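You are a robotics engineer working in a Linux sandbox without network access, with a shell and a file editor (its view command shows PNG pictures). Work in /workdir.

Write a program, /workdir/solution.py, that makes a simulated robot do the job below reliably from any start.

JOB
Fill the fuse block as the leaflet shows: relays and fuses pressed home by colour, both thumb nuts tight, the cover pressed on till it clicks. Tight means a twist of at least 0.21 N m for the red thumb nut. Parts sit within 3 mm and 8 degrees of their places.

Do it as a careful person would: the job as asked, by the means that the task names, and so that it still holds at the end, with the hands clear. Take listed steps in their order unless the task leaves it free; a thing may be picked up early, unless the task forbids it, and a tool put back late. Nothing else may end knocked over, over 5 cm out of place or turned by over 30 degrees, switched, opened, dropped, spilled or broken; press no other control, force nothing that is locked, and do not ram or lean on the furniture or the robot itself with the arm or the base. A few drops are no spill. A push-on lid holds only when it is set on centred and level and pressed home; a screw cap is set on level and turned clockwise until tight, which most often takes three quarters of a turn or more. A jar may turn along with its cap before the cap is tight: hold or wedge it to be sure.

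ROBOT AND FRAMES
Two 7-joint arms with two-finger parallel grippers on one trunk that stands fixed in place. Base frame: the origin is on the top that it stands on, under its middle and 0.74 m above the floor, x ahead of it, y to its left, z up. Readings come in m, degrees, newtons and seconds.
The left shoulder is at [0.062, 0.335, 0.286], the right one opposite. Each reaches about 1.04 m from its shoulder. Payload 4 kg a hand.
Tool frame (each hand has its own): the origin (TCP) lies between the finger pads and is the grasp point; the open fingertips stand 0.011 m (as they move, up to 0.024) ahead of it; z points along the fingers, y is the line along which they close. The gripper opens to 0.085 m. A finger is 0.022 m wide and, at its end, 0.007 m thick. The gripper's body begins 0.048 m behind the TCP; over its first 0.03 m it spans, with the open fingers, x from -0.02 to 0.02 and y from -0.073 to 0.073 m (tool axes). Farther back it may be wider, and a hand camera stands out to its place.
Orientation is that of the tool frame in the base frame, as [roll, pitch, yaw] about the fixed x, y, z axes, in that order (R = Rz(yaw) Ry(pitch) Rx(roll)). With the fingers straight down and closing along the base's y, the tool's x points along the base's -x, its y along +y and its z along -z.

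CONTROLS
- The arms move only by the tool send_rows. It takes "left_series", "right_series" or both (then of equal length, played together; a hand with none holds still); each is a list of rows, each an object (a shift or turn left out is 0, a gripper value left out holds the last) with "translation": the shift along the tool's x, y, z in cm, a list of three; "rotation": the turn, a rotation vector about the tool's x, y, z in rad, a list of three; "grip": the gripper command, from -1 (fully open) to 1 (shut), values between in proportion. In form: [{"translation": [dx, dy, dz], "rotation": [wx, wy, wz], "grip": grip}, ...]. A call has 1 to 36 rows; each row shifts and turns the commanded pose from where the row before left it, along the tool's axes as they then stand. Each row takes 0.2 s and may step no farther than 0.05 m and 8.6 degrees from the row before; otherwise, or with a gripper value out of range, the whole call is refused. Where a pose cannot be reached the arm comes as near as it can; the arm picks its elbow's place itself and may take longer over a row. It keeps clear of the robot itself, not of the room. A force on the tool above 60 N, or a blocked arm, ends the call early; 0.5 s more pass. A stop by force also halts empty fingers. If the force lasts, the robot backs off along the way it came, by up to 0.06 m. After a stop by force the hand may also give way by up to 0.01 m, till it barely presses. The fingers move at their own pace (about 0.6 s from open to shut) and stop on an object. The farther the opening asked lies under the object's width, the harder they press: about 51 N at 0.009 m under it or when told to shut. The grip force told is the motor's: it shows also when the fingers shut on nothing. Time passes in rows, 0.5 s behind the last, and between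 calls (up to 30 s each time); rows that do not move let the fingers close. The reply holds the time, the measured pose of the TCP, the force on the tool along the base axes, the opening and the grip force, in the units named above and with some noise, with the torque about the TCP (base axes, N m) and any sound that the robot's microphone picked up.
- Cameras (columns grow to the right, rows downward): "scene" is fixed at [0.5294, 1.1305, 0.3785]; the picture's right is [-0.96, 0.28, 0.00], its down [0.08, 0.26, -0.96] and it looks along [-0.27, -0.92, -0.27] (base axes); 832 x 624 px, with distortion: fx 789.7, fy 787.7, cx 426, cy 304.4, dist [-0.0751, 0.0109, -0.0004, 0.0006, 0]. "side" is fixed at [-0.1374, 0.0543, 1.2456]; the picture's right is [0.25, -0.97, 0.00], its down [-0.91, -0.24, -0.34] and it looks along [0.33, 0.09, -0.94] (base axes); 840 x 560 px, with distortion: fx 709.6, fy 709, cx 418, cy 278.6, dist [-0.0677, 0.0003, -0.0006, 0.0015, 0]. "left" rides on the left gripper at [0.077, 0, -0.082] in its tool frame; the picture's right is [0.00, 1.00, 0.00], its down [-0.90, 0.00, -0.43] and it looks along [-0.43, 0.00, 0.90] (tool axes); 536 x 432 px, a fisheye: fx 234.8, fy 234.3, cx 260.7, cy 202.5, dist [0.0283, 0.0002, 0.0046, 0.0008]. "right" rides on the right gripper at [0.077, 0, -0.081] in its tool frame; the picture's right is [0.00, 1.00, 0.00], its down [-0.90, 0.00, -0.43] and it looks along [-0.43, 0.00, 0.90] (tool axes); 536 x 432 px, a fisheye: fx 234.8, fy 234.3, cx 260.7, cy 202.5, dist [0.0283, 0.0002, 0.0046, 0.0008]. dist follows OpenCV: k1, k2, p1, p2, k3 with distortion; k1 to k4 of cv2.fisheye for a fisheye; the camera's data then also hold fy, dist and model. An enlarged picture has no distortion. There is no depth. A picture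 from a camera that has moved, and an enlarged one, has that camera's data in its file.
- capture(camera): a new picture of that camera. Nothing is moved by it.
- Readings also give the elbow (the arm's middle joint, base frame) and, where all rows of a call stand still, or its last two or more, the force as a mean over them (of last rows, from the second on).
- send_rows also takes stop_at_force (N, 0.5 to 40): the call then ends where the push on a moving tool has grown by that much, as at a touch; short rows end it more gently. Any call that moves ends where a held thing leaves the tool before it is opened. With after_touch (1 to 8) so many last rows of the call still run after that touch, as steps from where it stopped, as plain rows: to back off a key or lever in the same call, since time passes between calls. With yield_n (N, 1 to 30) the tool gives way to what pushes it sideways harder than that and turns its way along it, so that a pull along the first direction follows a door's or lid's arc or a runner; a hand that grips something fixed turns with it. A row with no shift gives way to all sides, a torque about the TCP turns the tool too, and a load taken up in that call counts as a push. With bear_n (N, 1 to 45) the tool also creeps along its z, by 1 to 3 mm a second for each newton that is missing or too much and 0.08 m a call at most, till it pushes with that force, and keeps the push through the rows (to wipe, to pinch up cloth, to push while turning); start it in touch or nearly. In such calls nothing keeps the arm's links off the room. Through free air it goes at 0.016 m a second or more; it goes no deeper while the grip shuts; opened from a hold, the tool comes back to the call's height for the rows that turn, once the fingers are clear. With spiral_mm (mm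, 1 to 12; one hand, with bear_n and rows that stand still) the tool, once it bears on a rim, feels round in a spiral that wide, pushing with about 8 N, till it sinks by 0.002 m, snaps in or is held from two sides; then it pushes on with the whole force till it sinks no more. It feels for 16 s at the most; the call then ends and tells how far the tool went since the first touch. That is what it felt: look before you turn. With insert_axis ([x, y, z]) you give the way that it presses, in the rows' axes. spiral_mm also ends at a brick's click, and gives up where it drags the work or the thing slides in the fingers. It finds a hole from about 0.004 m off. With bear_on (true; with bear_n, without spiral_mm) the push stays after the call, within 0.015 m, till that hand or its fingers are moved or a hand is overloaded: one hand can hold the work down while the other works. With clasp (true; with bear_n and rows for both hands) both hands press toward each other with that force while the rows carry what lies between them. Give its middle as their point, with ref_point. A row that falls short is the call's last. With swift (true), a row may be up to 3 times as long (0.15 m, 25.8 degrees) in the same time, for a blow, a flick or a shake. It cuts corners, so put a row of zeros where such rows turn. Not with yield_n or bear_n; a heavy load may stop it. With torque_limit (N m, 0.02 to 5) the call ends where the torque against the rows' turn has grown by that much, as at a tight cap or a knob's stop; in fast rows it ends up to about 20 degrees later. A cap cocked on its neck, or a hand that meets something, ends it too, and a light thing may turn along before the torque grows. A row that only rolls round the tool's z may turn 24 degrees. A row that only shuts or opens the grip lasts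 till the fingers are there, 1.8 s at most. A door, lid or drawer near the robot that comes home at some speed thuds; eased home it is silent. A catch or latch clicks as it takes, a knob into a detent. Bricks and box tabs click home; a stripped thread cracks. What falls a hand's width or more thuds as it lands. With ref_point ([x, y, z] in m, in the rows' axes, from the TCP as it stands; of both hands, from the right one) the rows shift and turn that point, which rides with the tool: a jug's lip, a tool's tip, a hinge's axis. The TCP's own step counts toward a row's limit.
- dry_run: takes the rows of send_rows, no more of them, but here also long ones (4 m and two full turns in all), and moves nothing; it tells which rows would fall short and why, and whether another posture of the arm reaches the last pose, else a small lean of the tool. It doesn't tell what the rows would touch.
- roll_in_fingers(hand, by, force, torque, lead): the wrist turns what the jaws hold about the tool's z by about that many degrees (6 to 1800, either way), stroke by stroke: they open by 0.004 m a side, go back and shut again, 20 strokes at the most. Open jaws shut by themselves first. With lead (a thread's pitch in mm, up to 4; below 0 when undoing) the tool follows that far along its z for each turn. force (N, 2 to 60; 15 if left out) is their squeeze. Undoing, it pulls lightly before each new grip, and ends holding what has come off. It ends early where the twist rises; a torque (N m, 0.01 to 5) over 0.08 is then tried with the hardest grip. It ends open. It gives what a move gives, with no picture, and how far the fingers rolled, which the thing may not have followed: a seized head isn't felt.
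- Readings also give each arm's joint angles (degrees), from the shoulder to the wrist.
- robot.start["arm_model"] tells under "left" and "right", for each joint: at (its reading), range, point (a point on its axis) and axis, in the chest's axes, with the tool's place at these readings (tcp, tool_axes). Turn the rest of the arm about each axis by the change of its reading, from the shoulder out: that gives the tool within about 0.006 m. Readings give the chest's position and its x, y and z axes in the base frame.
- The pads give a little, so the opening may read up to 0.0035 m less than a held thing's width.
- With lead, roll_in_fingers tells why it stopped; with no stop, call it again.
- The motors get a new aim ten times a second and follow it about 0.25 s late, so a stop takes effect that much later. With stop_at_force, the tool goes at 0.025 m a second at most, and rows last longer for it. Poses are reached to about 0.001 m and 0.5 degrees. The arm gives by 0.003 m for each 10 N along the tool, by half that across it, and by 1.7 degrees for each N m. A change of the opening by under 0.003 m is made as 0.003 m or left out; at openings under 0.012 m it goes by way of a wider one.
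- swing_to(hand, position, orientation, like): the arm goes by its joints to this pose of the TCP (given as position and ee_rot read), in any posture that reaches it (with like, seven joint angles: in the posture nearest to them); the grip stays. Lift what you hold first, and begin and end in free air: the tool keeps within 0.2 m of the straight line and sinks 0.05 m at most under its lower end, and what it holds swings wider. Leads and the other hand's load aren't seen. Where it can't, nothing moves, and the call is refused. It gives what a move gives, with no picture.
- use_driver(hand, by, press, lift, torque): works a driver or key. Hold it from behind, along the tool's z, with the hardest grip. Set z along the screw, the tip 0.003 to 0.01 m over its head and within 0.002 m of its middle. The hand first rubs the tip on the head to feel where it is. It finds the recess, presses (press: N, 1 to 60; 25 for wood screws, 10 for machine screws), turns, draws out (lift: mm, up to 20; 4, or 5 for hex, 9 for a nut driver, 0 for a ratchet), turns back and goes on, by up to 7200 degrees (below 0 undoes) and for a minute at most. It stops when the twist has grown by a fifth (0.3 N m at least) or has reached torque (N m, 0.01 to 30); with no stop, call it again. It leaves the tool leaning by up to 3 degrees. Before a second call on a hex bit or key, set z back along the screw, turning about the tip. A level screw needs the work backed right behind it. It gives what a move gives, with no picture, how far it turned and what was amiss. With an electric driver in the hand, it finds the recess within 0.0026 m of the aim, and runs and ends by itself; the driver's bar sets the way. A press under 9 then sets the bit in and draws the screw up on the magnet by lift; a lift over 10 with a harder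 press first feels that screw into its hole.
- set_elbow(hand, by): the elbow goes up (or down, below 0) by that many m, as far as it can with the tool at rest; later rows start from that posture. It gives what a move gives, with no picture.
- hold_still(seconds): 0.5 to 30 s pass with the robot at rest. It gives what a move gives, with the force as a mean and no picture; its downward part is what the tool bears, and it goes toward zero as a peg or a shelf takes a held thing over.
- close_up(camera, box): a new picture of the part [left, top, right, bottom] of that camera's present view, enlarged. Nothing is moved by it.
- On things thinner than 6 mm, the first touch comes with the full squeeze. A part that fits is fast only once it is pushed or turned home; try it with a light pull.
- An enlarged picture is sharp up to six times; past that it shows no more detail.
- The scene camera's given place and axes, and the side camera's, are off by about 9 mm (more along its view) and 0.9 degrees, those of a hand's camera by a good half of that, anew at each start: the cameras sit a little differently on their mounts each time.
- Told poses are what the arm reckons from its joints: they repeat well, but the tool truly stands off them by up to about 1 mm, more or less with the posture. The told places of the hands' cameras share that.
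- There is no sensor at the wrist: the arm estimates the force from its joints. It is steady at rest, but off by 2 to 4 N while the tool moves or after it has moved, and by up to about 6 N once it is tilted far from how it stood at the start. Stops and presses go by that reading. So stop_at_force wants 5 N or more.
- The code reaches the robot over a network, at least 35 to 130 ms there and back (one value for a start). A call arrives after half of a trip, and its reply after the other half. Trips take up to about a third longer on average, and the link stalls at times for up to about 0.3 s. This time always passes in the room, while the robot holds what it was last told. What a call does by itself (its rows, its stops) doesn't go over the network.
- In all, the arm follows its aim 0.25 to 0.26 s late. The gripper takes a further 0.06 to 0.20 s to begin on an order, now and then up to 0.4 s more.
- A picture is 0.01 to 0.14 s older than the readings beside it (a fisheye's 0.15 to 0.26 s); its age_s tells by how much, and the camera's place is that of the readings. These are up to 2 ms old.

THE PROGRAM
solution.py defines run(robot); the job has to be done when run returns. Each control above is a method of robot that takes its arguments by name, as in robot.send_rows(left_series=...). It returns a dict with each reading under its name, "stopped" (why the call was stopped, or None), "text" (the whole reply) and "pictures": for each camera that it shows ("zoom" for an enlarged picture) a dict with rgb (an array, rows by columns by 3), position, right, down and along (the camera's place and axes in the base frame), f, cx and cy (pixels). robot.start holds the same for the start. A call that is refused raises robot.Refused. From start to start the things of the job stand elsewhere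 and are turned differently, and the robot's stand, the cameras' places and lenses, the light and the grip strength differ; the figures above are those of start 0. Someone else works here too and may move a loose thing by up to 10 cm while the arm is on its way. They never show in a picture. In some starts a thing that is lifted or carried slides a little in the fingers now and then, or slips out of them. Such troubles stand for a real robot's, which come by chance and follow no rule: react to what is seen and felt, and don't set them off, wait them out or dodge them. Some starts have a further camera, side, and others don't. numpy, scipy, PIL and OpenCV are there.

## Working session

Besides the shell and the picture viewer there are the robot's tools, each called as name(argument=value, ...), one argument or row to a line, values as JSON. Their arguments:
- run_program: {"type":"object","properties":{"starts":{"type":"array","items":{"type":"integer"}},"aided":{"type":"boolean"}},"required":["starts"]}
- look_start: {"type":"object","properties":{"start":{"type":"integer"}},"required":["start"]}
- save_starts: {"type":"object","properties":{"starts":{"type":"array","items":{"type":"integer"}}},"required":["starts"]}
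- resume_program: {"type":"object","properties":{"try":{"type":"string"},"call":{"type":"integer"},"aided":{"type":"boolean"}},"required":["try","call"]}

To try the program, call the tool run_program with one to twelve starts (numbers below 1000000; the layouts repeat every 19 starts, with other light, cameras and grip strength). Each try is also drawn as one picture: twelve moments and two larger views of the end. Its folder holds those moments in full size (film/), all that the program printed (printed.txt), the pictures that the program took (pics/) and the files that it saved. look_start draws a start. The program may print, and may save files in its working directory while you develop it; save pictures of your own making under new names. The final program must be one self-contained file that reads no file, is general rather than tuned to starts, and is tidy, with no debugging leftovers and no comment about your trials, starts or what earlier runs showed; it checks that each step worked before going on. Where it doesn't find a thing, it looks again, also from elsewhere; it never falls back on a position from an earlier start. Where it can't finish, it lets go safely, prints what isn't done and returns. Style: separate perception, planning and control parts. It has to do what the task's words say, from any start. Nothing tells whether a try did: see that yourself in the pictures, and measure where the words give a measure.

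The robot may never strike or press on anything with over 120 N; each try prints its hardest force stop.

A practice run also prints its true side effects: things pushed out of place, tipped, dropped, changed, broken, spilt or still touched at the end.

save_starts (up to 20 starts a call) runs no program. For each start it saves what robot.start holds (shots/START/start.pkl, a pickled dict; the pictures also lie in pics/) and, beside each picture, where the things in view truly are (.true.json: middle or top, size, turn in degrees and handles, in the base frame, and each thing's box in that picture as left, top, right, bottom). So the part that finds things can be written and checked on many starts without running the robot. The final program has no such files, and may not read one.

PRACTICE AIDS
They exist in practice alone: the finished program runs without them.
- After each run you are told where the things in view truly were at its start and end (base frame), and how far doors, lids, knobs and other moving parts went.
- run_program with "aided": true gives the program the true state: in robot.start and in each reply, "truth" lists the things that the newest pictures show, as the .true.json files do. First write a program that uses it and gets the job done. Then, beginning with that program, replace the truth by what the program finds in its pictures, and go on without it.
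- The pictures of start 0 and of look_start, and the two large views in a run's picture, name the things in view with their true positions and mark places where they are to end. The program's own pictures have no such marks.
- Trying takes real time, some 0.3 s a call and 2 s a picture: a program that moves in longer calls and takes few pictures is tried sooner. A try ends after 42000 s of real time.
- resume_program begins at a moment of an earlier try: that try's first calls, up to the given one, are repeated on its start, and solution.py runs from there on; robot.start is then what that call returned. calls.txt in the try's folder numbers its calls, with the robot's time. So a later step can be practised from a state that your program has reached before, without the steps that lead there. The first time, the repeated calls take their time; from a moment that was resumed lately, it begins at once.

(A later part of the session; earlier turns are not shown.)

```bash
cd /workdir && cat src/70_survey.py src/72_handling.py
```

```text
# ======================================================================================
# Control: moving about and looking
# ======================================================================================

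class Mover:
    """Takes the arms to their stances, and the idle one out of the way."""

    def __init__(self, arms, scene):
        self.arms, self.router = arms, Router(scene)

    @staticmethod
    def home(arm):
        return stance(arm, downward([0.3, 0.66 * arm.outward, 0.36], 30 * arm.outward))

    def go(self, goal, alone=True):
        """Swing to a stance; the other arm makes way where it has to, unless it has to stay."""
        if goal is None:
            raise Setback('a pose is out of reach')
        if goal.travel < 0.5 or self.travel(goal, 5 if alone else 40):
            return
        for making_way in ([goal.arm.partner], [goal.arm, goal.arm.partner]) if alone else ():
            for arm in making_way:
                self.park(arm)
            if self.travel(goal, 40):
                return
        raise Setback(f'the {goal.arm.side} arm finds no free way')

    def travel(self, goal, detours):
        """Tells whether the arm got to its goal, by one of the first so many ways."""
        for refusals in range(1 + detours // 15):
            route = next(itertools.islice(self.router.routes(goal, detours), refusals, None), None)
            if route is None:
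                break
            with contextlib.suppress(Refusal):
                for leg in route:
                    goal.arm.swing(leg)
                return True
        return False

    def park(self, arm):
        if self.home(arm).travel > 10:
            self.travel(self.home(arm), 40)

    def look(self, target, distance, width, arms=None, cost=None):
        """A close view of the target by one of the arms whose hands are empty."""
        arms = arms or [arm for arm in self.arms if not arm.load]
        for option in itertools.islice(self.router.viewpoints(arms, target, distance, cost), 4):
            try:
                self.go(option)
            except Setback:
                continue
            option.arm.settle()
            return option.arm.close_view(target, width)
        raise Setback(f'no camera gets a view of {np.round(target, 2)}')


class Surveyor:
    """Keeps the scene up to date by looking."""
    TILE = 0.19
    UNSEEN = (Shape([box(900, 2200, 0, 230, 600)], 50), UPRIGHT)    # all that may stand on the bench

    def __init__(self, arms, scene, mover):
        self.arms, self.scene, self.mover = arms, scene, mover
        self.feet = list(scene.fixtures)
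        self.distances = itertools.cycle((0.35, 0.42, 0.3))

    def begin(self):
        """Find the block, how each camera sits on its hand, and then all else."""
        scene = self.scene
        scene.fixtures, scene.loose = [*self.feet, self.UNSEEN], []
        views = self.overview()
        for block, _ in spot_block(views):
            scene.fixtures, scene.block, scene.tray = list(self.feet), block, None
            scene.tray = spot_tray(views, scene.bodies())[0][0]
            scene.fixtures.append((LEAFLET, spot_leaflet(views, scene.bodies())[0][0]))
            scene.fixtures += spot_clutter(views, scene.bodies())
            if all(self.calibrate(arm) for arm in self.arms):
                scene.block = between(*(arm.block for arm in self.arms), 0.5)
                self.find_tray(views)
                self.find_cover(views)
                small_parts_known = lambda: all(kind is COVER for kind, _ in scene.lacking())
                return self.search(between(scene.tray, scene.block, 0.25)[:3, 3], small_parts_known)
        raise Setback('the fuse block is not to be seen')

    def overview(self):
        """Wide views of the whole bench, each time from a little elsewhere."""
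        views, ahead = [], next(self.distances)
        for arm in self.arms[::-1]:
            own = []
            for side in (0.6, 0.36, 0.12):
                self.mover.go(stance(arm, downward([ahead, side * arm.outward, 0.42], 0)))
                arm.settle()
                own.append(arm.wide_view())
            arm.gains = white_balance(own)
            for view in own:
                view.gains = arm.gains
            views += own
        self.scene.bench = Overhead(views, 0.0)
        return views

    def calibrate(self, arm):
        """Look at the block's slots from several sides; tells whether they were there."""
        sightings, tools = [], []
        for _ in range(7):
            view = self.mover.look(carry(self.scene.block, [0, -0.045, SLOT_LEVEL]), 0.22, 0.27, [arm], unlike(tools))
            slots, pixels = match_slots(view, self.scene.block, 30 * MM, 7)
            tools.append(view.tool)
            if len(slots) >= 12:
                sightings.append((view, slots, pixels))
            if len(sightings) == 4:
                arm.mount, arm.block, error = calibrate(sightings, self.scene.block)
                return error < 0.5 * MM
            if len(tools) - len(sightings) > 2:
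                break
        return False

    def locate(self, shape, pose, width):
        """A large thing's pose from a close look at where it seems to be, and that view; or no pose."""
        view = self.mover.look(carry(pose, shape.middle), 0.3, width)
        pose = fit_pose(shape, pose, [view], (10, 10, 0.3, 0.2, 0.2, 5), reaches=(10, 6, 3, 2, 1))
        return pose if agreement(shape, pose, [view]).quality > 0.55 else None, view

    def find_tray(self, views):
        self.scene.tray, last = None, self.scene.tray
        candidates = spot_tray(views, self.scene.bodies(loose=False))
        for self.scene.tray, _ in candidates:
            pose, view = self.locate(TRAY, self.scene.tray, 0.33)
            if pose is not None:
                self.scene.tray = pose
                return self.take_in(view)
        self.scene.tray = candidates[0][0]

    def find_cover(self, views):
        self.scene.loose = [part for part in self.scene.loose if part.kind is not COVER]
        for guess, _ in spot_cover(views, self.scene.bodies(loose=False)):
            pose, view = self.locate(COVER.shape, guess, 0.36)
            if pose is not None:
                return self.scene.loose.append(Part(COVER, 'black', pose, 1.0, [view]))

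    def check_tray(self):
        """Look whether the tray still stands where it did; if not, find it and its parts anew."""
        last = self.scene.tray
        pose, _ = self.locate(TRAY, last, 0.33)
        if pose is None or gap_between(pose, last)[0] > 4 * MM:
            self.scene.loose = [part for part in self.scene.loose if room([part.body], [(TRAY, last)]) > 2 * MM]
            self.find_tray(self.overview())

    def find(self, seat, near):
        """Tells whether a part for the seat is known, if need be after looking for one."""
        if not self.scene.loose_for(seat):
            self.check_tray()
            if seat.kind is COVER:
                self.find_cover(self.overview())
            else:
                self.search(near, lambda: self.scene.loose_for(seat))
        return bool(self.scene.loose_for(seat))

    def take_in(self, view, wanted=None, thorough=False):
        """Drop the parts that a close view shows to be gone, and add the new ones in it."""
        scene = self.scene
        scene.loose = [part for part in scene.loose if refit(part, view, scene, part is wanted) is not False]
        scene.loose += PartFinder(view, scene, [*scene.loose, *scene.fitted.values()]).search(thorough)

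    def search(self, centre, enough):
        """Look the bench over, outwards from a point and in ever wider rounds, until enough is found."""
        looked = []
        for radius, offset in itertools.product((0.42, 0.8), (0, 0.5)):
            grid = centre[:2] + self.TILE * (np.argwhere(np.ones((9, 9))) - 4 + offset)
            tiles = [tile for tile in np.maximum(grid[grid[:, 0] > -0.07], [0.08, -np.inf])
                     if np.linalg.norm(tile - centre[:2]) < radius and self.scene.bench.near(tile) and tuple(tile) not in looked]
            last = centre[:2]
            while tiles and not enough():
                last = tiles.pop(np.argmin([np.linalg.norm(tile - last) + np.linalg.norm(tile - centre[:2]) for tile in tiles]))
                looked.append(tuple(last))
                with contextlib.suppress(Setback):
                    self.take_in(self.mover.look(np.r_[last, 0.01], 0.35, 0.26), thorough=offset > 0)


def unlike(tools):
    """A cost for views with the hand turned as it was before."""
    return lambda pose, sight: sum(12 * max(0, 1 - gap_between(pose, tool)[1] / 80) for tool in tools)
# ======================================================================================
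# Control: taking parts up, passing them on and setting them down
# ======================================================================================

TOUCH = 14      # the force at which a careful approach stops


class Handler:
    """Brings a part into a hand, in a grip with which it can be fitted."""

    def __init__(self, scene, planner, mover, surveyor):
        self.scene, self.planner, self.mover, self.surveyor = scene, planner, mover, surveyor

    def fetch(self, seat):
        """Returns the arm that then holds the part for a seat."""
        for _ in range(3):
            pick = self.approach(seat)
            self.take_up(pick)
            if pick.purpose == 'fit':
                return pick.arm
            if pick.purpose == 'pass':
                self.hand_over(pick.arm, seat)
                return pick.arm.partner
            self.set_down(pick.arm, seat)
        raise Setback('the part does not come to lie where it can be gripped')

    def approach(self, seat):
        """Hover over a part for the seat until a close look agrees with the plan."""
        for _ in range(4):
            pick = self.planner.pick_for(seat)
            arm, planned = pick.arm, pick.pose
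            arm.grip(pick.grip.opening)
            self.mover.go(stance(arm, pick.drawn_back(HOVER)))
            arm.settle()
            self.surveyor.take_in(close_look(arm, pick.part, 0.13), pick.part)
            if pick.part not in self.scene.loose:
                raise Setback(f'the {pick.part} is no longer where it was')
            if pick := self.planner.adjusted(pick, planned):
                distance, angle = gap_between(pick.pose, planned)
                if distance < 8 * MM and angle < 15:
                    return pick
        raise Setback('the part does not lie as it seemed to')

    def take_up(self, pick):
        arm, part = pick.arm, pick.part
        with arm.reaching_in(pick.way_out):
            arm.slide(pick.drawn_back(25 * MM), 0.02, rest=2)
            if refit(part, close_look(arm, part, 0.06), self.scene, closely=True) is False:
                self.scene.loose.remove(part)
                raise Setback(f'the {part} is no longer where it was')
            pick = self.planner.adjusted(pick, pick.pose) or pick
            self.scene.loose.remove(part)
            self.close_in(arm, pick.drawn_back(12 * MM), part, pick.grip)
        check_hold(arm)

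    @staticmethod
    def close_in(arm, standoff, part, grip):
        """Go from a pose just short of a part to a grip on it, and shut the jaws."""
        arm.slide(standoff, 7 * MM)
        arm.slide(part.pose @ grip.pose, 4 * MM, rest=1, stop_at_force=TOUCH)
        arm.grip(0)
        note('shut', arm.side, 'w %.1f for %.1f' % (arm.opening / MM, grip.width / MM))
        if abs(arm.opening - grip.width) > 2.5 * MM:
            arm.grip(max(grip.opening, arm.opening + 4 * MM))
            raise Setback(f'the {arm.side} hand did not get hold of the {part}')
        arm.load, arm.load_width = replace(part, pose=invert(arm.pose) @ part.pose, views=[]), grip.width
        arm.load.pose = between_pads(arm.load)

    def hand_over(self, giver, seat):
        taker, ways = giver.partner, self.planner.fitting_ways(seat)[giver.partner]
        for _ in range(3):
            offer, grip = self.planner.meeting(giver, giver.load_grip, ways)
            self.mover.go(stance(giver, offer @ giver.load_grip.pose))
            check_hold(giver)
            taker.grip(grip.opening)
            planned = giver.load_in_place.pose @ grip.pose
            self.mover.go(stance(taker, backed(planned, HOVER)), alone=False)
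            taker.settle()
            measure_load(giver, (giver, taker))
            with taker.reaching_in(-planned[:3, 2]):
                if self.take_over(giver, ways, planned):
                    return check_hold(taker)
        raise Setback('the hands do not come together')

    def take_over(self, giver, ways, planned):
        """Tells whether the other hand took the part from a hand, with its tool near a planned pose."""
        taker = giver.partner
        for last_look in (False, True):
            part, grip = giver.load_in_place, self.planner.taking(giver, ways, planned)
            if grip is None:
                return False
            if not last_look:
                taker.slide(backed(part.pose @ grip.pose, 25 * MM), 0.02, rest=2)
                measure_load(giver, (giver, taker))
        self.close_in(taker, backed(part.pose @ grip.pose, 10 * MM), part, grip)
        giver.grip(giver.load_grip.opening)
        giver.load = None
        giver.withdraw(-giver.aim[:3, 2], HOVER)
        return True

    def inspect(self, arm):
        """Show the part in a hand to the other one's camera, to learn just how it lies in the fingers."""
        showing, looking = self.planner.showing(arm)
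        self.mover.go(stance(arm, showing))
        check_hold(arm)
        self.mover.go(stance(arm.partner, looking), alone=False)
        arm.partner.settle()
        measure_load(arm, (arm, arm.partner))

    def set_down(self, arm, seat):
        """Lay the part in a hand on the bare bench, and look how it has come to rest."""
        place = self.planner.resting_place(arm, seat)
        self.mover.go(stance(arm, place.drawn_back(HOVER)))
        check_hold(arm)
        with arm.reaching_in(place.way_out):
            arm.slide(place.drawn_back(15 * MM), 0.02)
            arm.follow(straight(arm.aim, place.pose, 3 * MM), stop_at_force=TOUCH)
            arm.grip(place.grip.opening)
            arm.load = None
        if place.part.kind is COVER:
            self.scene.loose.append(place.part)
        self.surveyor.take_in(close_look(arm, place.part, 0.13))


def check_hold(arm):
    if not arm.holding:
        raise Setback(f'the {arm.load} has slipped out of the {arm.side} hand')


def close_look(arm, part, width):
    """A view of a part's body, at least that wide."""
    return arm.close_view(part.middle, max(width, 2.6 * min(part.kind.shape.radius, 0.09)))


def measure_load(arm, onlookers, width=0.06):
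    """Look with the cameras of some arms how a part lies in a hand.

    Returns the last view, and whether the part still lay as it was thought to.
    """
    check_hold(arm)
    part = arm.load_in_place
    views = [close_look(onlooker, part, width) for onlooker in onlookers]
    pose, quality = fit_held(part, arm.pose, views)
    note('measure_load', arm.side, len(views), 'moved', (carry(invert(arm.pose), replace(part, pose=pose).middle) - arm.load.middle) / MM, 'ang %.1f q %.2f' % (gap_between(pose, part.pose)[1], quality))
    if quality < 0.5 and len(views) > 1:
        raise Setback(f'it is not to be seen how the {part} lies in the fingers')
    if part.kind is RELAY:
        pose = first_of(stripe_turned(replace(part, pose=pose), views[-1]), pose)
    moved = np.linalg.norm(carry(pose, part.kind.shape.middle) - part.middle)
    if quality > 0.5:
        arm.load.pose = invert(arm.pose) @ pose
    return views[-1], quality > 0.5 and moved < 1.6 * MM and gap_between(pose, part.pose)[1] < 5
```

```bash
cd /workdir && cat src/44_grips.py src/39_scene.py src/36_slots.py
```

```text
# ======================================================================================
# Planning: grips, and how a part gets from where it lies to its seat
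# ======================================================================================

HOVER = 70 * MM
PAD_WIDTH = 22 * MM
RELEASE = 6 * MM                # how much wider than a fitted part the jaws open to leave it
DEPTH_SHARES = (1, 0.7, 0.5)    # of a part's usual hold depth


@dataclass(eq=False)
class Grip:
    """How the jaws take a part: the tool's pose in the part's frame."""
    pose: np.ndarray
    width: float
    cost: float = 0.0
    play: float = 8 * MM

    @property
    def opening(self):
        return self.width + self.play


def grip_round(shape, tips, cost=0.0, play=8 * MM):
    """The grip with the fingertips at a pose in a shape's frame, centred on what is between the pads."""
    x, y, z = carry(invert(tips), shape.skeleton).T
    held = y[(np.abs(x) < PAD_WIDTH / 2) & (z < -0.3 * MM)]
    if len(held) < 6 or np.ptp(held) > 0.07:
        return None
    return Grip(tips @ shift(y=(held.min() + held.max()) / 2, z=-tip_reach(np.ptp(held))), np.ptp(held), cost, play)


@functools.cache
def fitting_grips(kind):
    """The grips from above with which a part can be put into its seat."""
    yaws = {NUT: range(0, 360, 30), RELAY: range(0, 360, 90)}.get(kind, (0, 180))
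    leans = {NUT: (0,), COVER: (0, 12, -12, 24, -24, 36, -36)}.get(kind, (0, 10, -10, 20, -20))
    grips = []
    for yaw, lean, share in itertools.product(yaws, leans, DEPTH_SHARES):
        depth, slope = share * kind.hold_depth, np.radians(abs(lean))
        corner = np.sign(lean) * min(PAD_WIDTH / 2, depth / 2 / max(np.tan(slope), 0.01))
        tips = (downward([0, 0, kind.shape.high[2] - depth], yaw) @ shift(x=-corner)
                @ turn('y', lean) @ shift(x=np.sign(lean) * PAD_WIDTH / 2))
        grips.append(grip_round(kind.shape, tips, abs(lean) / 3 + 16 * (1 - share) ** 2))
    return grips


def lifting_grips(part):
    """The grips with which a part can be lifted from the way it lies."""
    shape, grips = part.kind.shape, []
    corners = carry(part.pose, shape.corners)
    low, high = corners[:, 2].min(), corners[:, 2].max()
    if part.kind is not NUT:
        closings = [(axis, 6.0 * (number == 2)) for number, axis in enumerate(part.pose[:3, :3].T) if abs(axis[2]) < 0.6]
    elif abs(part.pose[2, 2]) > 0.95:
        closings = [(turn('z', heading)[:3, 0], 0.0) for heading in range(0, 180, 30)]
    else:
        closings = [(unit(np.cross(UP, part.pose[:3, 2])), 0.0)]
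    levels = [(0.8 * MM if high - low < 12 * MM else 0.2 * (high - low), 0), (0.62 * (high - low), 1 + 8 * (high - low < 12 * MM))]
    for (closing, dear), (level, shallow), side, offset, lean in itertools.product(
            closings, levels, (1, -1), (0, 6, -6, 11.6, -11.6), (0, 15, -15, 30, -30, 45, -45)):
        across = side * unit(closing * [1, 1, abs(closing[2]) > 0.09])
        down = unit(across[2] * across - UP)
        tips = frame(part.middle, np.c_[np.cross(across, down), across, down])
        depth = (corners - part.middle) @ down
        pivot = np.sign(lean) * PAD_WIDTH / 2
        tips = (tips @ shift(x=offset * MM - pivot * min(1, (high - low) / PAD_WIDTH / np.tan(np.radians(abs(lean) + 1))),
                             z=depth.max() - level) @ turn('y', lean) @ shift(x=pivot))
        cost = dear + shallow + abs(offset) / 8 + abs(lean) / 6
        grips += [grip_round(shape, invert(part.pose) @ tips, cost + extra, play * MM) for play, extra in ((8, 0), (4, 5))]
    return [grip for grip in grips if grip]


def leaves_room(giving, taking):
    """Whether the other hand can take a part with its grip while one hand holds it."""
    return taking.pose[:3, 2] @ giving.pose[:3, 2] < 0.4 and all(
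        room([(hand_shape(first), giving.pose)], [(hand_shape(second), taking.pose)], MM) > 0.7 * MM
        for first, second in ((giving.width, taking.width), (giving.width, taking.opening), (giving.opening, taking.width)))


def upward(pose):
    """The steepest way up for a tool that does not lead along the line on which its jaws close."""
    return unit(UP - pose[2, 1] * pose[:3, 1])


def above(pose, height):
    return frame(height * upward(pose)) @ pose


def backed(pose, distance):
    return pose @ shift(z=-distance)


def cheapest(options, rest_of_cost, limit=np.inf):
    """An option of nearly the least total cost, and that cost; the rest is only worked out where it matters.

    options: pairs of a first cost and an option.
    """
    best = None
    for cost, option in sorted(options, key=lambda pair: pair[0]):
        if cost >= limit - 1.5 * (best is not None):
            break
        total = cost + rest_of_cost(option)
        if total < limit:
            best, limit = option, total
    return best, limit if best is not None else np.inf


@dataclass
class Pick:
    """An arm takes up a part, in order to 'fit' it, 'pass' it to the other hand or 'move' it."""
    arm: 'Arm'
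    part: Part
    grip: Grip
    purpose: str

    @property
    def pose(self):
        return self.part.pose @ self.grip.pose

    @property
    def way_out(self):
        """The direction in which the hand comes back; a part in a slot has to come straight up."""
        return upward(self.pose) if self.purpose == 'fit' else -self.pose[:3, 2]

    def drawn_back(self, distance):
        return frame(distance * self.way_out) @ self.pose


class Planner:
    """Chooses arms and grips. Costs are in the units of a posture's strain."""
    DETOURS = {'fit': 0.0, 'pass': 9.0, 'move': 30.0}

    def __init__(self, arms, scene):
        self.arms, self.scene = arms, scene
        self.tried = []     # tool poses that have had their turn

    def posture_cost(self, arm, pose, start):
        """The cost of the postures for a short straight way to a pose."""
        first = stance(arm, start)
        last = first and stance(arm, pose)
        if not last or np.abs(first.joints - last.joints).max() > 40:
            return np.inf
        gaps = [gap_between(pose, other) for other in self.tried if np.abs(other - pose)[:3, 3].max() < 8 * MM]
        return max(first.strain, last.strain) + first.travel / 90 + 5 * sum(angle < 8 for _, angle in gaps)

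    @staticmethod
    def crowding(grip, drawn_back, bodies, held=()):
        """The cost of the tight places on the open hand's way to a grip."""
        way = [(hand_shape(grip.opening), drawn_back(gap * MM)) for gap in (0, 3, 15, 32, 50, 70)]
        shut = [(hand_shape(grip.width), drawn_back(0))]
        if lowest(shut + way) < 0.4 * MM or room(shut + way[:1], bodies, MM) < 0.4 * MM or room(way[:1], held, MM) < 0.3 * MM:
            return np.inf
        least = room(way[1:], bodies, 3 * MM)
        return 2 * (3 - least / MM) if least > 0.4 * MM else np.inf

    def seating(self, arm, seat, grip):
        """The pose in the block's frame in which an arm with that grip seats a part, and its cost."""
        def tool(pose):
            return self.scene.block @ pose @ grip.pose

        def first_cost(pose):
            cost = self.posture_cost(arm, tool(pose), above(tool(pose), HOVER))
            return cost + abs(stance(arm, tool(pose)).joints[6]) / 40 if seat.kind is NUT and cost < np.inf else cost

        poses = [seat.pose @ turn('z', twin) for twin in seat.kind.twins]
        bodies = self.scene.bodies(loose=False) if seat.kind is COVER else self.scene.bodies()
        return cheapest([(first_cost(pose), pose) for pose in poses], lambda pose: self.crowding(
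            Grip(grip.pose, grip.width, play=RELEASE), functools.partial(above, tool(pose)), bodies))

    def fitting_ways(self, seat):
        """For each arm, the grips with which it can fill a seat, and how much more than the best each costs."""
        grips = fitting_grips(seat.kind)
        if seat.kind is NUT:
            costs = {arm: self.seating(arm, seat, grips[0])[1] for arm in self.arms}
            ways = {arm: [(grip.cost + costs[arm], grip) for grip in grips] for arm in self.arms}
        else:
            ways = {arm: [(grip.cost + self.seating(arm, seat, grip)[1], grip) for grip in grips] for arm in self.arms}
        least = min(cost for arm in ways for cost, _ in ways[arm])
        return {arm: sorted(((cost - least, grip) for cost, grip in ways[arm] if cost < np.inf), key=lambda way: way[0])
                for arm in ways}

    def pick_for(self, seat):
        """The best way to take up one of the loose parts that belong in a seat."""
        parts, ways = self.scene.loose_for(seat), self.fitting_ways(seat)
        best, cost = self.useful_pick(parts, ways)
        if cost > self.DETOURS['move']:
            picks = [Pick(arm, part, grip, 'move') for part in parts for grip in lifting_grips(part) for arm in self.arms]
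            move, _ = cheapest([(self.DETOURS['move'] + pick.grip.cost, pick) for pick in picks], self.pick_cost, cost)
            best = move or best
        if best is None:
            raise Setback(f'no grip is free on the {seat.colour} {seat.kind.name}')
        self.tried.append(best.pose)
        return best

    def adjusted(self, pick, pose):
        """A pick fitted anew to its part, as near as can be to a tool pose; None if it is no longer free."""
        grips = fitting_grips(pick.part.kind) if pick.purpose == 'fit' else lifting_grips(pick.part)
        picks = [replace(pick, grip=grip) for grip in grips if grip.play == pick.grip.play]
        nearest = min(picks, key=lambda other: np.dot(gap_between(other.pose, pose), (1 / MM, 1)), default=None)
        return nearest if nearest and self.pick_cost(nearest) < np.inf else None

    def pick_cost(self, pick):
        cost = self.posture_cost(pick.arm, pick.pose, pick.drawn_back(HOVER))
        if cost == np.inf:
            return cost
        cost += 40 * max(0.0, 0.7 - pick.part.quality)
        return cost + self.crowding(pick.grip, pick.drawn_back, self.scene.bodies(without=pick.part), [pick.part.body])

    def useful_pick(self, parts, ways):
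        """The best pick after which the part can be fitted, straight away or by the other hand."""
        options = [(cost, Pick(arm, part, grip, 'fit')) for part in parts if part.pose[2, 2] > 0.8
                   for arm in self.arms for cost, grip in ways[arm]]
        best, limit = cheapest(options, self.pick_cost)
        options = [(self.DETOURS['pass'] + grip.cost + ways[arm.partner][0][0], Pick(arm, part, grip, 'pass'))
                   for part in parts if limit > self.DETOURS['pass'] and part.pose[2, 2] <= 0.8
                   for grip in lifting_grips(part) for arm in self.arms if ways[arm.partner] and grip.cost < 8]
        passing, cost = cheapest(options, lambda pick: self.passing_cost(pick, ways[pick.arm.partner]), limit)
        return (passing, cost) if passing else (best, limit)

    def passing_cost(self, pick, ways):
        shallow = fitting_grips(pick.part.kind)[1::len(DEPTH_SHARES)]
        if not any(leaves_room(pick.grip, grip) for grip in shallow if grip.pose[2, 2] < -0.999):
            return np.inf
        cost = self.pick_cost(pick)
        taking = (dear for dear, grip in ways if cost < np.inf and leaves_room(pick.grip, grip))
        return cost + next(taking, np.inf) - ways[0][0]

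    def meeting(self, giver, giving, ways):
        """The pose in which a hand best holds a part out, and the other hand's grip on it."""
        options = []
        for cost, grip in itertools.islice((way for way in ways if leaves_room(giving, way[1])), 4):
            inward = unit(grip.pose[:3, 2] - giving.pose[:3, 2]) * giver.outward
            total = giving.pose[:3, 2] + grip.pose[:3, 2]
            down = unit(total) if np.linalg.norm(total) > 0.3 else unit(np.cross(inward, giving.pose[:3, 1]))
            axes = np.array([np.cross(inward, -down), inward, -down])
            for x, z, roll in itertools.product((0.34, 0.42), (0.13, 0.19), range(0, 360, 30) if np.linalg.norm(total) < 0.3 else (0, 25, -25)):
                part = shift(x, 0, z) @ turn('y', roll) @ frame(axes=axes)
                options.append((cost + 30 * (z - 0.13) + (abs(roll) == 25), (part, grip)))
        best, _ = cheapest(options, lambda option: self.meeting_cost(giver, giving, *option))
        if best is None:
            raise Setback('the hands find no way to meet')
        return best

    def taking(self, giver, ways, planned):
        """The grip near a planned tool pose with which the other hand takes over what a hand holds out, or None."""
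        giving, part = giver.load_grip, giver.load_in_place.pose
        turns = [(cost, gap_between(part @ grip.pose, planned)[1], grip) for cost, grip in ways]
        options = [(cost + angle / 5, grip) for cost, angle, grip in turns if angle < 25]
        return cheapest(options, lambda grip: 0.0 if leaves_room(giving, grip) else np.inf)[0]

    def meeting_cost(self, giver, giving, part, taking):
        hands = [(giver, giving), (giver.partner, taking)]
        cost = sum(self.posture_cost(arm, part @ grip.pose, backed(part @ grip.pose, HOVER)) for arm, grip in hands)
        bodies = [(hand_shape(grip.opening), backed(part @ grip.pose, gap)) for _, grip in hands for gap in (0, HOVER)]
        return cost if cost < np.inf and min(lowest(bodies), room(bodies, self.scene.bodies())) > 25 * MM else np.inf

    def showing(self, arm):
        """Tool poses at which an arm shows the part in its hand to the other one, and that one looks at it."""
        tips = arm.load_grip.pose @ shift(z=tip_reach(arm.load_width))
        looks = [(0.0, Grip(backed(tips @ turn('x', side) @ turn('z', roll), 0.06), 0.02))
                 for side in (90, -90) for roll in (0, 180)]
        part, look = self.meeting(arm, arm.load_grip, looks)
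        return part @ arm.load_grip.pose, part @ look.pose

    def resting_place(self, arm, seat):
        """Where an arm can lay its part on the bare bench, if possible so that it can go on to its seat."""
        load, grip, shape = arm.load, arm.load_grip, arm.load.kind.shape
        options, bodies = [], self.scene.bodies()
        spots = self.scene.free_spots(min(shape.radius, 0.07))[:40]
        for rest, twin, heading in itertools.product(load.kind.rests, load.kind.twins, range(0, 360, 30)):
            pose = turn('z', heading) @ rest @ turn('z', twin) @ frame(-shape.middle)
            lean = 1 + (pose @ grip.pose)[2, 2]
            if lean < 0.4:
                low = lowest([(shape, pose), (hand_shape(grip.width), pose @ grip.pose)])
                options += [(number / 4 + 10 * np.linalg.norm(spot - arm.pose[:2, 3]) + 10 * lean,
                             Part(load.kind, load.colour, shift(*spot, 0.7 * MM - low) @ pose, 1.0))
                            for number, spot in enumerate(spots)]
        places = (Pick(arm, part, grip, 'move') for _, part in sorted(options, key=lambda pair: pair[0]))
        places = (place for place in places if self.pick_cost(place) < 8 and room([place.part.body], bodies) > 10 * MM)
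        places, ways = list(itertools.islice(places, 8)), self.fitting_ways(seat)
        if not places:
            raise Setback(f'there is no place to set the {load} down')
        return next((place for place in places if self.useful_pick([place.part], ways)[1] < 24), places[0])
# ======================================================================================
# Perception: what is known to be where
# ======================================================================================

@dataclass
class Scene:
    fixtures: list                                  # the robot's own feet, the leaflet and clutter
    block: np.ndarray = None
    tray: np.ndarray = None
    loose: list = field(default_factory=list)       # the cover too
    fitted: dict = field(default_factory=dict)      # parts by their seats
    bench: Overhead = None

    def bodies(self, without=None, loose=True):
        large = [(shape, pose) for shape, pose in ((BLOCK, self.block), (TRAY, self.tray)) if pose is not None]
        parts = [*self.fitted.values(), *(self.loose if loose else ())]
        return self.fixtures + large + [part.body for part in parts if part is not without]

    def loose_for(self, seat):
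        return [part for part in self.loose if part.kind is seat.kind and part.colour == seat.colour]

    def lacking(self):
        """The kinds and colours of which fewer parts are known than the empty seats need."""
        needed = Counter((seat.kind, seat.colour) for seat in SEATS if seat not in self.fitted)
        return needed - Counter((part.kind, part.colour) for part in self.loose)

    def free_spots(self, radius):
        """Places on the bare bench with room around a thing of that radius, the most central first."""
        bare = self.bench.bench & ~self.bench.footprints(self.bodies(), 0)
        space = cv2.distanceTransform(np.uint8(bare), cv2.DIST_L2, 3) * Overhead.STEP
        cells = np.argwhere(space[::12, ::12] > radius + 25 * MM) * 12
        spots = self.bench.place(cells)
        return spots[np.argsort(np.linalg.norm(spots - [0.3, 0], axis=1) - np.minimum(space[tuple(cells.T)], radius + 0.05))]
# ======================================================================================
# Perception: the block's slots, which tell where it is and how each camera sits
# ======================================================================================

SLOT_LEVEL = 46 * MM


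def find_slots(view):
    """The pixels of small dark spots on an even ground."""
    per_mm = view.scale(view.on_level(view.size / 2, SLOT_LEVEL)) * MM
    grey = cv2.GaussianBlur(view.rgb.mean(2, dtype=np.float32), (0, 0), 0.7)
    wide, narrow = round_kernel(2.1 * per_mm), round_kernel(1.0 * per_mm)
    span = len(wide)
    darkness = 1 - grey / np.maximum(cv2.morphologyEx(grey, cv2.MORPH_CLOSE, wide), 1)
    count, labels, boxes, _ = cv2.connectedComponentsWithStats(np.uint8(darkness > 0.3))
    found = []
    for label in range(1, count):
        left, top, width, height, area = boxes[label]
        if not 3 < area / per_mm ** 2 < 45 or not view.holds(np.array([[left, top], [left + width, top + height]]), span).all():
            continue
        window = np.s_[top - span:top + height + span, left - span:left + width + span]
        spot = np.uint8(labels[window] == label)
        ground = grey[window][cv2.dilate(spot, wide) > cv2.dilate(spot, narrow)]
        if len(ground) and np.percentile(ground, 10) > 0.7 * np.median(ground) > 35:
            moments = cv2.moments(spot * (darkness[window] - 0.25))
            found.append([moments['m10'] / moments['m00'] + left - span, moments['m01'] / moments['m00'] + top - span])
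    return np.reshape(found, (-1, 2))


def match_slots(view, block, reach, swivel=0):
    """Pair the slots in a view with the block's: their numbers in SLOTS and their pixels.

    The block may be off by that reach and by that many degrees.
    """
    pixels = find_slots(view)
    best = np.zeros(0, int), np.zeros((0, 2))
    if not len(pixels):
        return best
    seen = carry(invert(block), np.array([view.on_level(pixels, height) for height in SLOTS[:, 2]]))[..., :2]
    centre = SLOTS.mean(0)
    for angle, zoom in itertools.product(np.arange(-swivel, swivel + 1), (1, 0.975, 1.025)[:3 if swivel else 1]):
        offsets = seen - (zoom * carry(turn('z', angle), SLOTS - centre) + centre)[:, None, :2]
        slots, spots = np.nonzero(np.linalg.norm(offsets, axis=2) < reach)
        if len(slots):
            offsets = offsets[slots, spots]
            group = max(cKDTree(offsets).query_ball_point(offsets, 2 * MM), key=len)
            if len(group) > len(best[0]):
                best = slots[group], pixels[spots[group]]
    return best


def calibrate(sightings, block):
    """A camera's mount and the block's pose, from that camera's views with their matched slots."""
    spread = np.r_[[6 * MM] * 3, np.radians([0.7] * 3), [30 * MM] * 2, np.radians(10)]

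    def poses(guess):
        motion = guess * spread
        return NOMINAL_MOUNT @ twist(motion[:6]), block @ twist([*motion[6:8], 0, 0, 0, motion[8]])

    def misfits(guess):
        mount, pose = poses(guess)
        errors = [guess]
        for view, slots, pixels in sightings:
            view.camera, points = view.tool @ mount, carry(pose, SLOTS[slots])
            errors.append((view.project(points) - pixels).ravel() / view.scale(points.mean(0)) / (0.4 * MM))
        return np.concatenate(errors)

    guess = least_squares(misfits, np.zeros(9), loss='soft_l1').x
    return *poses(guess), np.median(np.abs(misfits(guess))) * 0.4 * MM


def local_block(view, block, near):
    """The block's pose as the slots near a point give it in this view, or None."""
    slots, pixels = match_slots(view, block, 3 * MM)
    if len(slots) < 2:
        return None
    points = carry(block, SLOTS[slots])
    offsets = np.array([view.on_level(pixel, point[2]) for pixel, point in zip(pixels, points)]) - points
    weights = 1 / (np.linalg.norm(points - near, axis=1) + 20 * MM) ** 2
    return frame(np.average(offsets, 0, weights)) @ block
```

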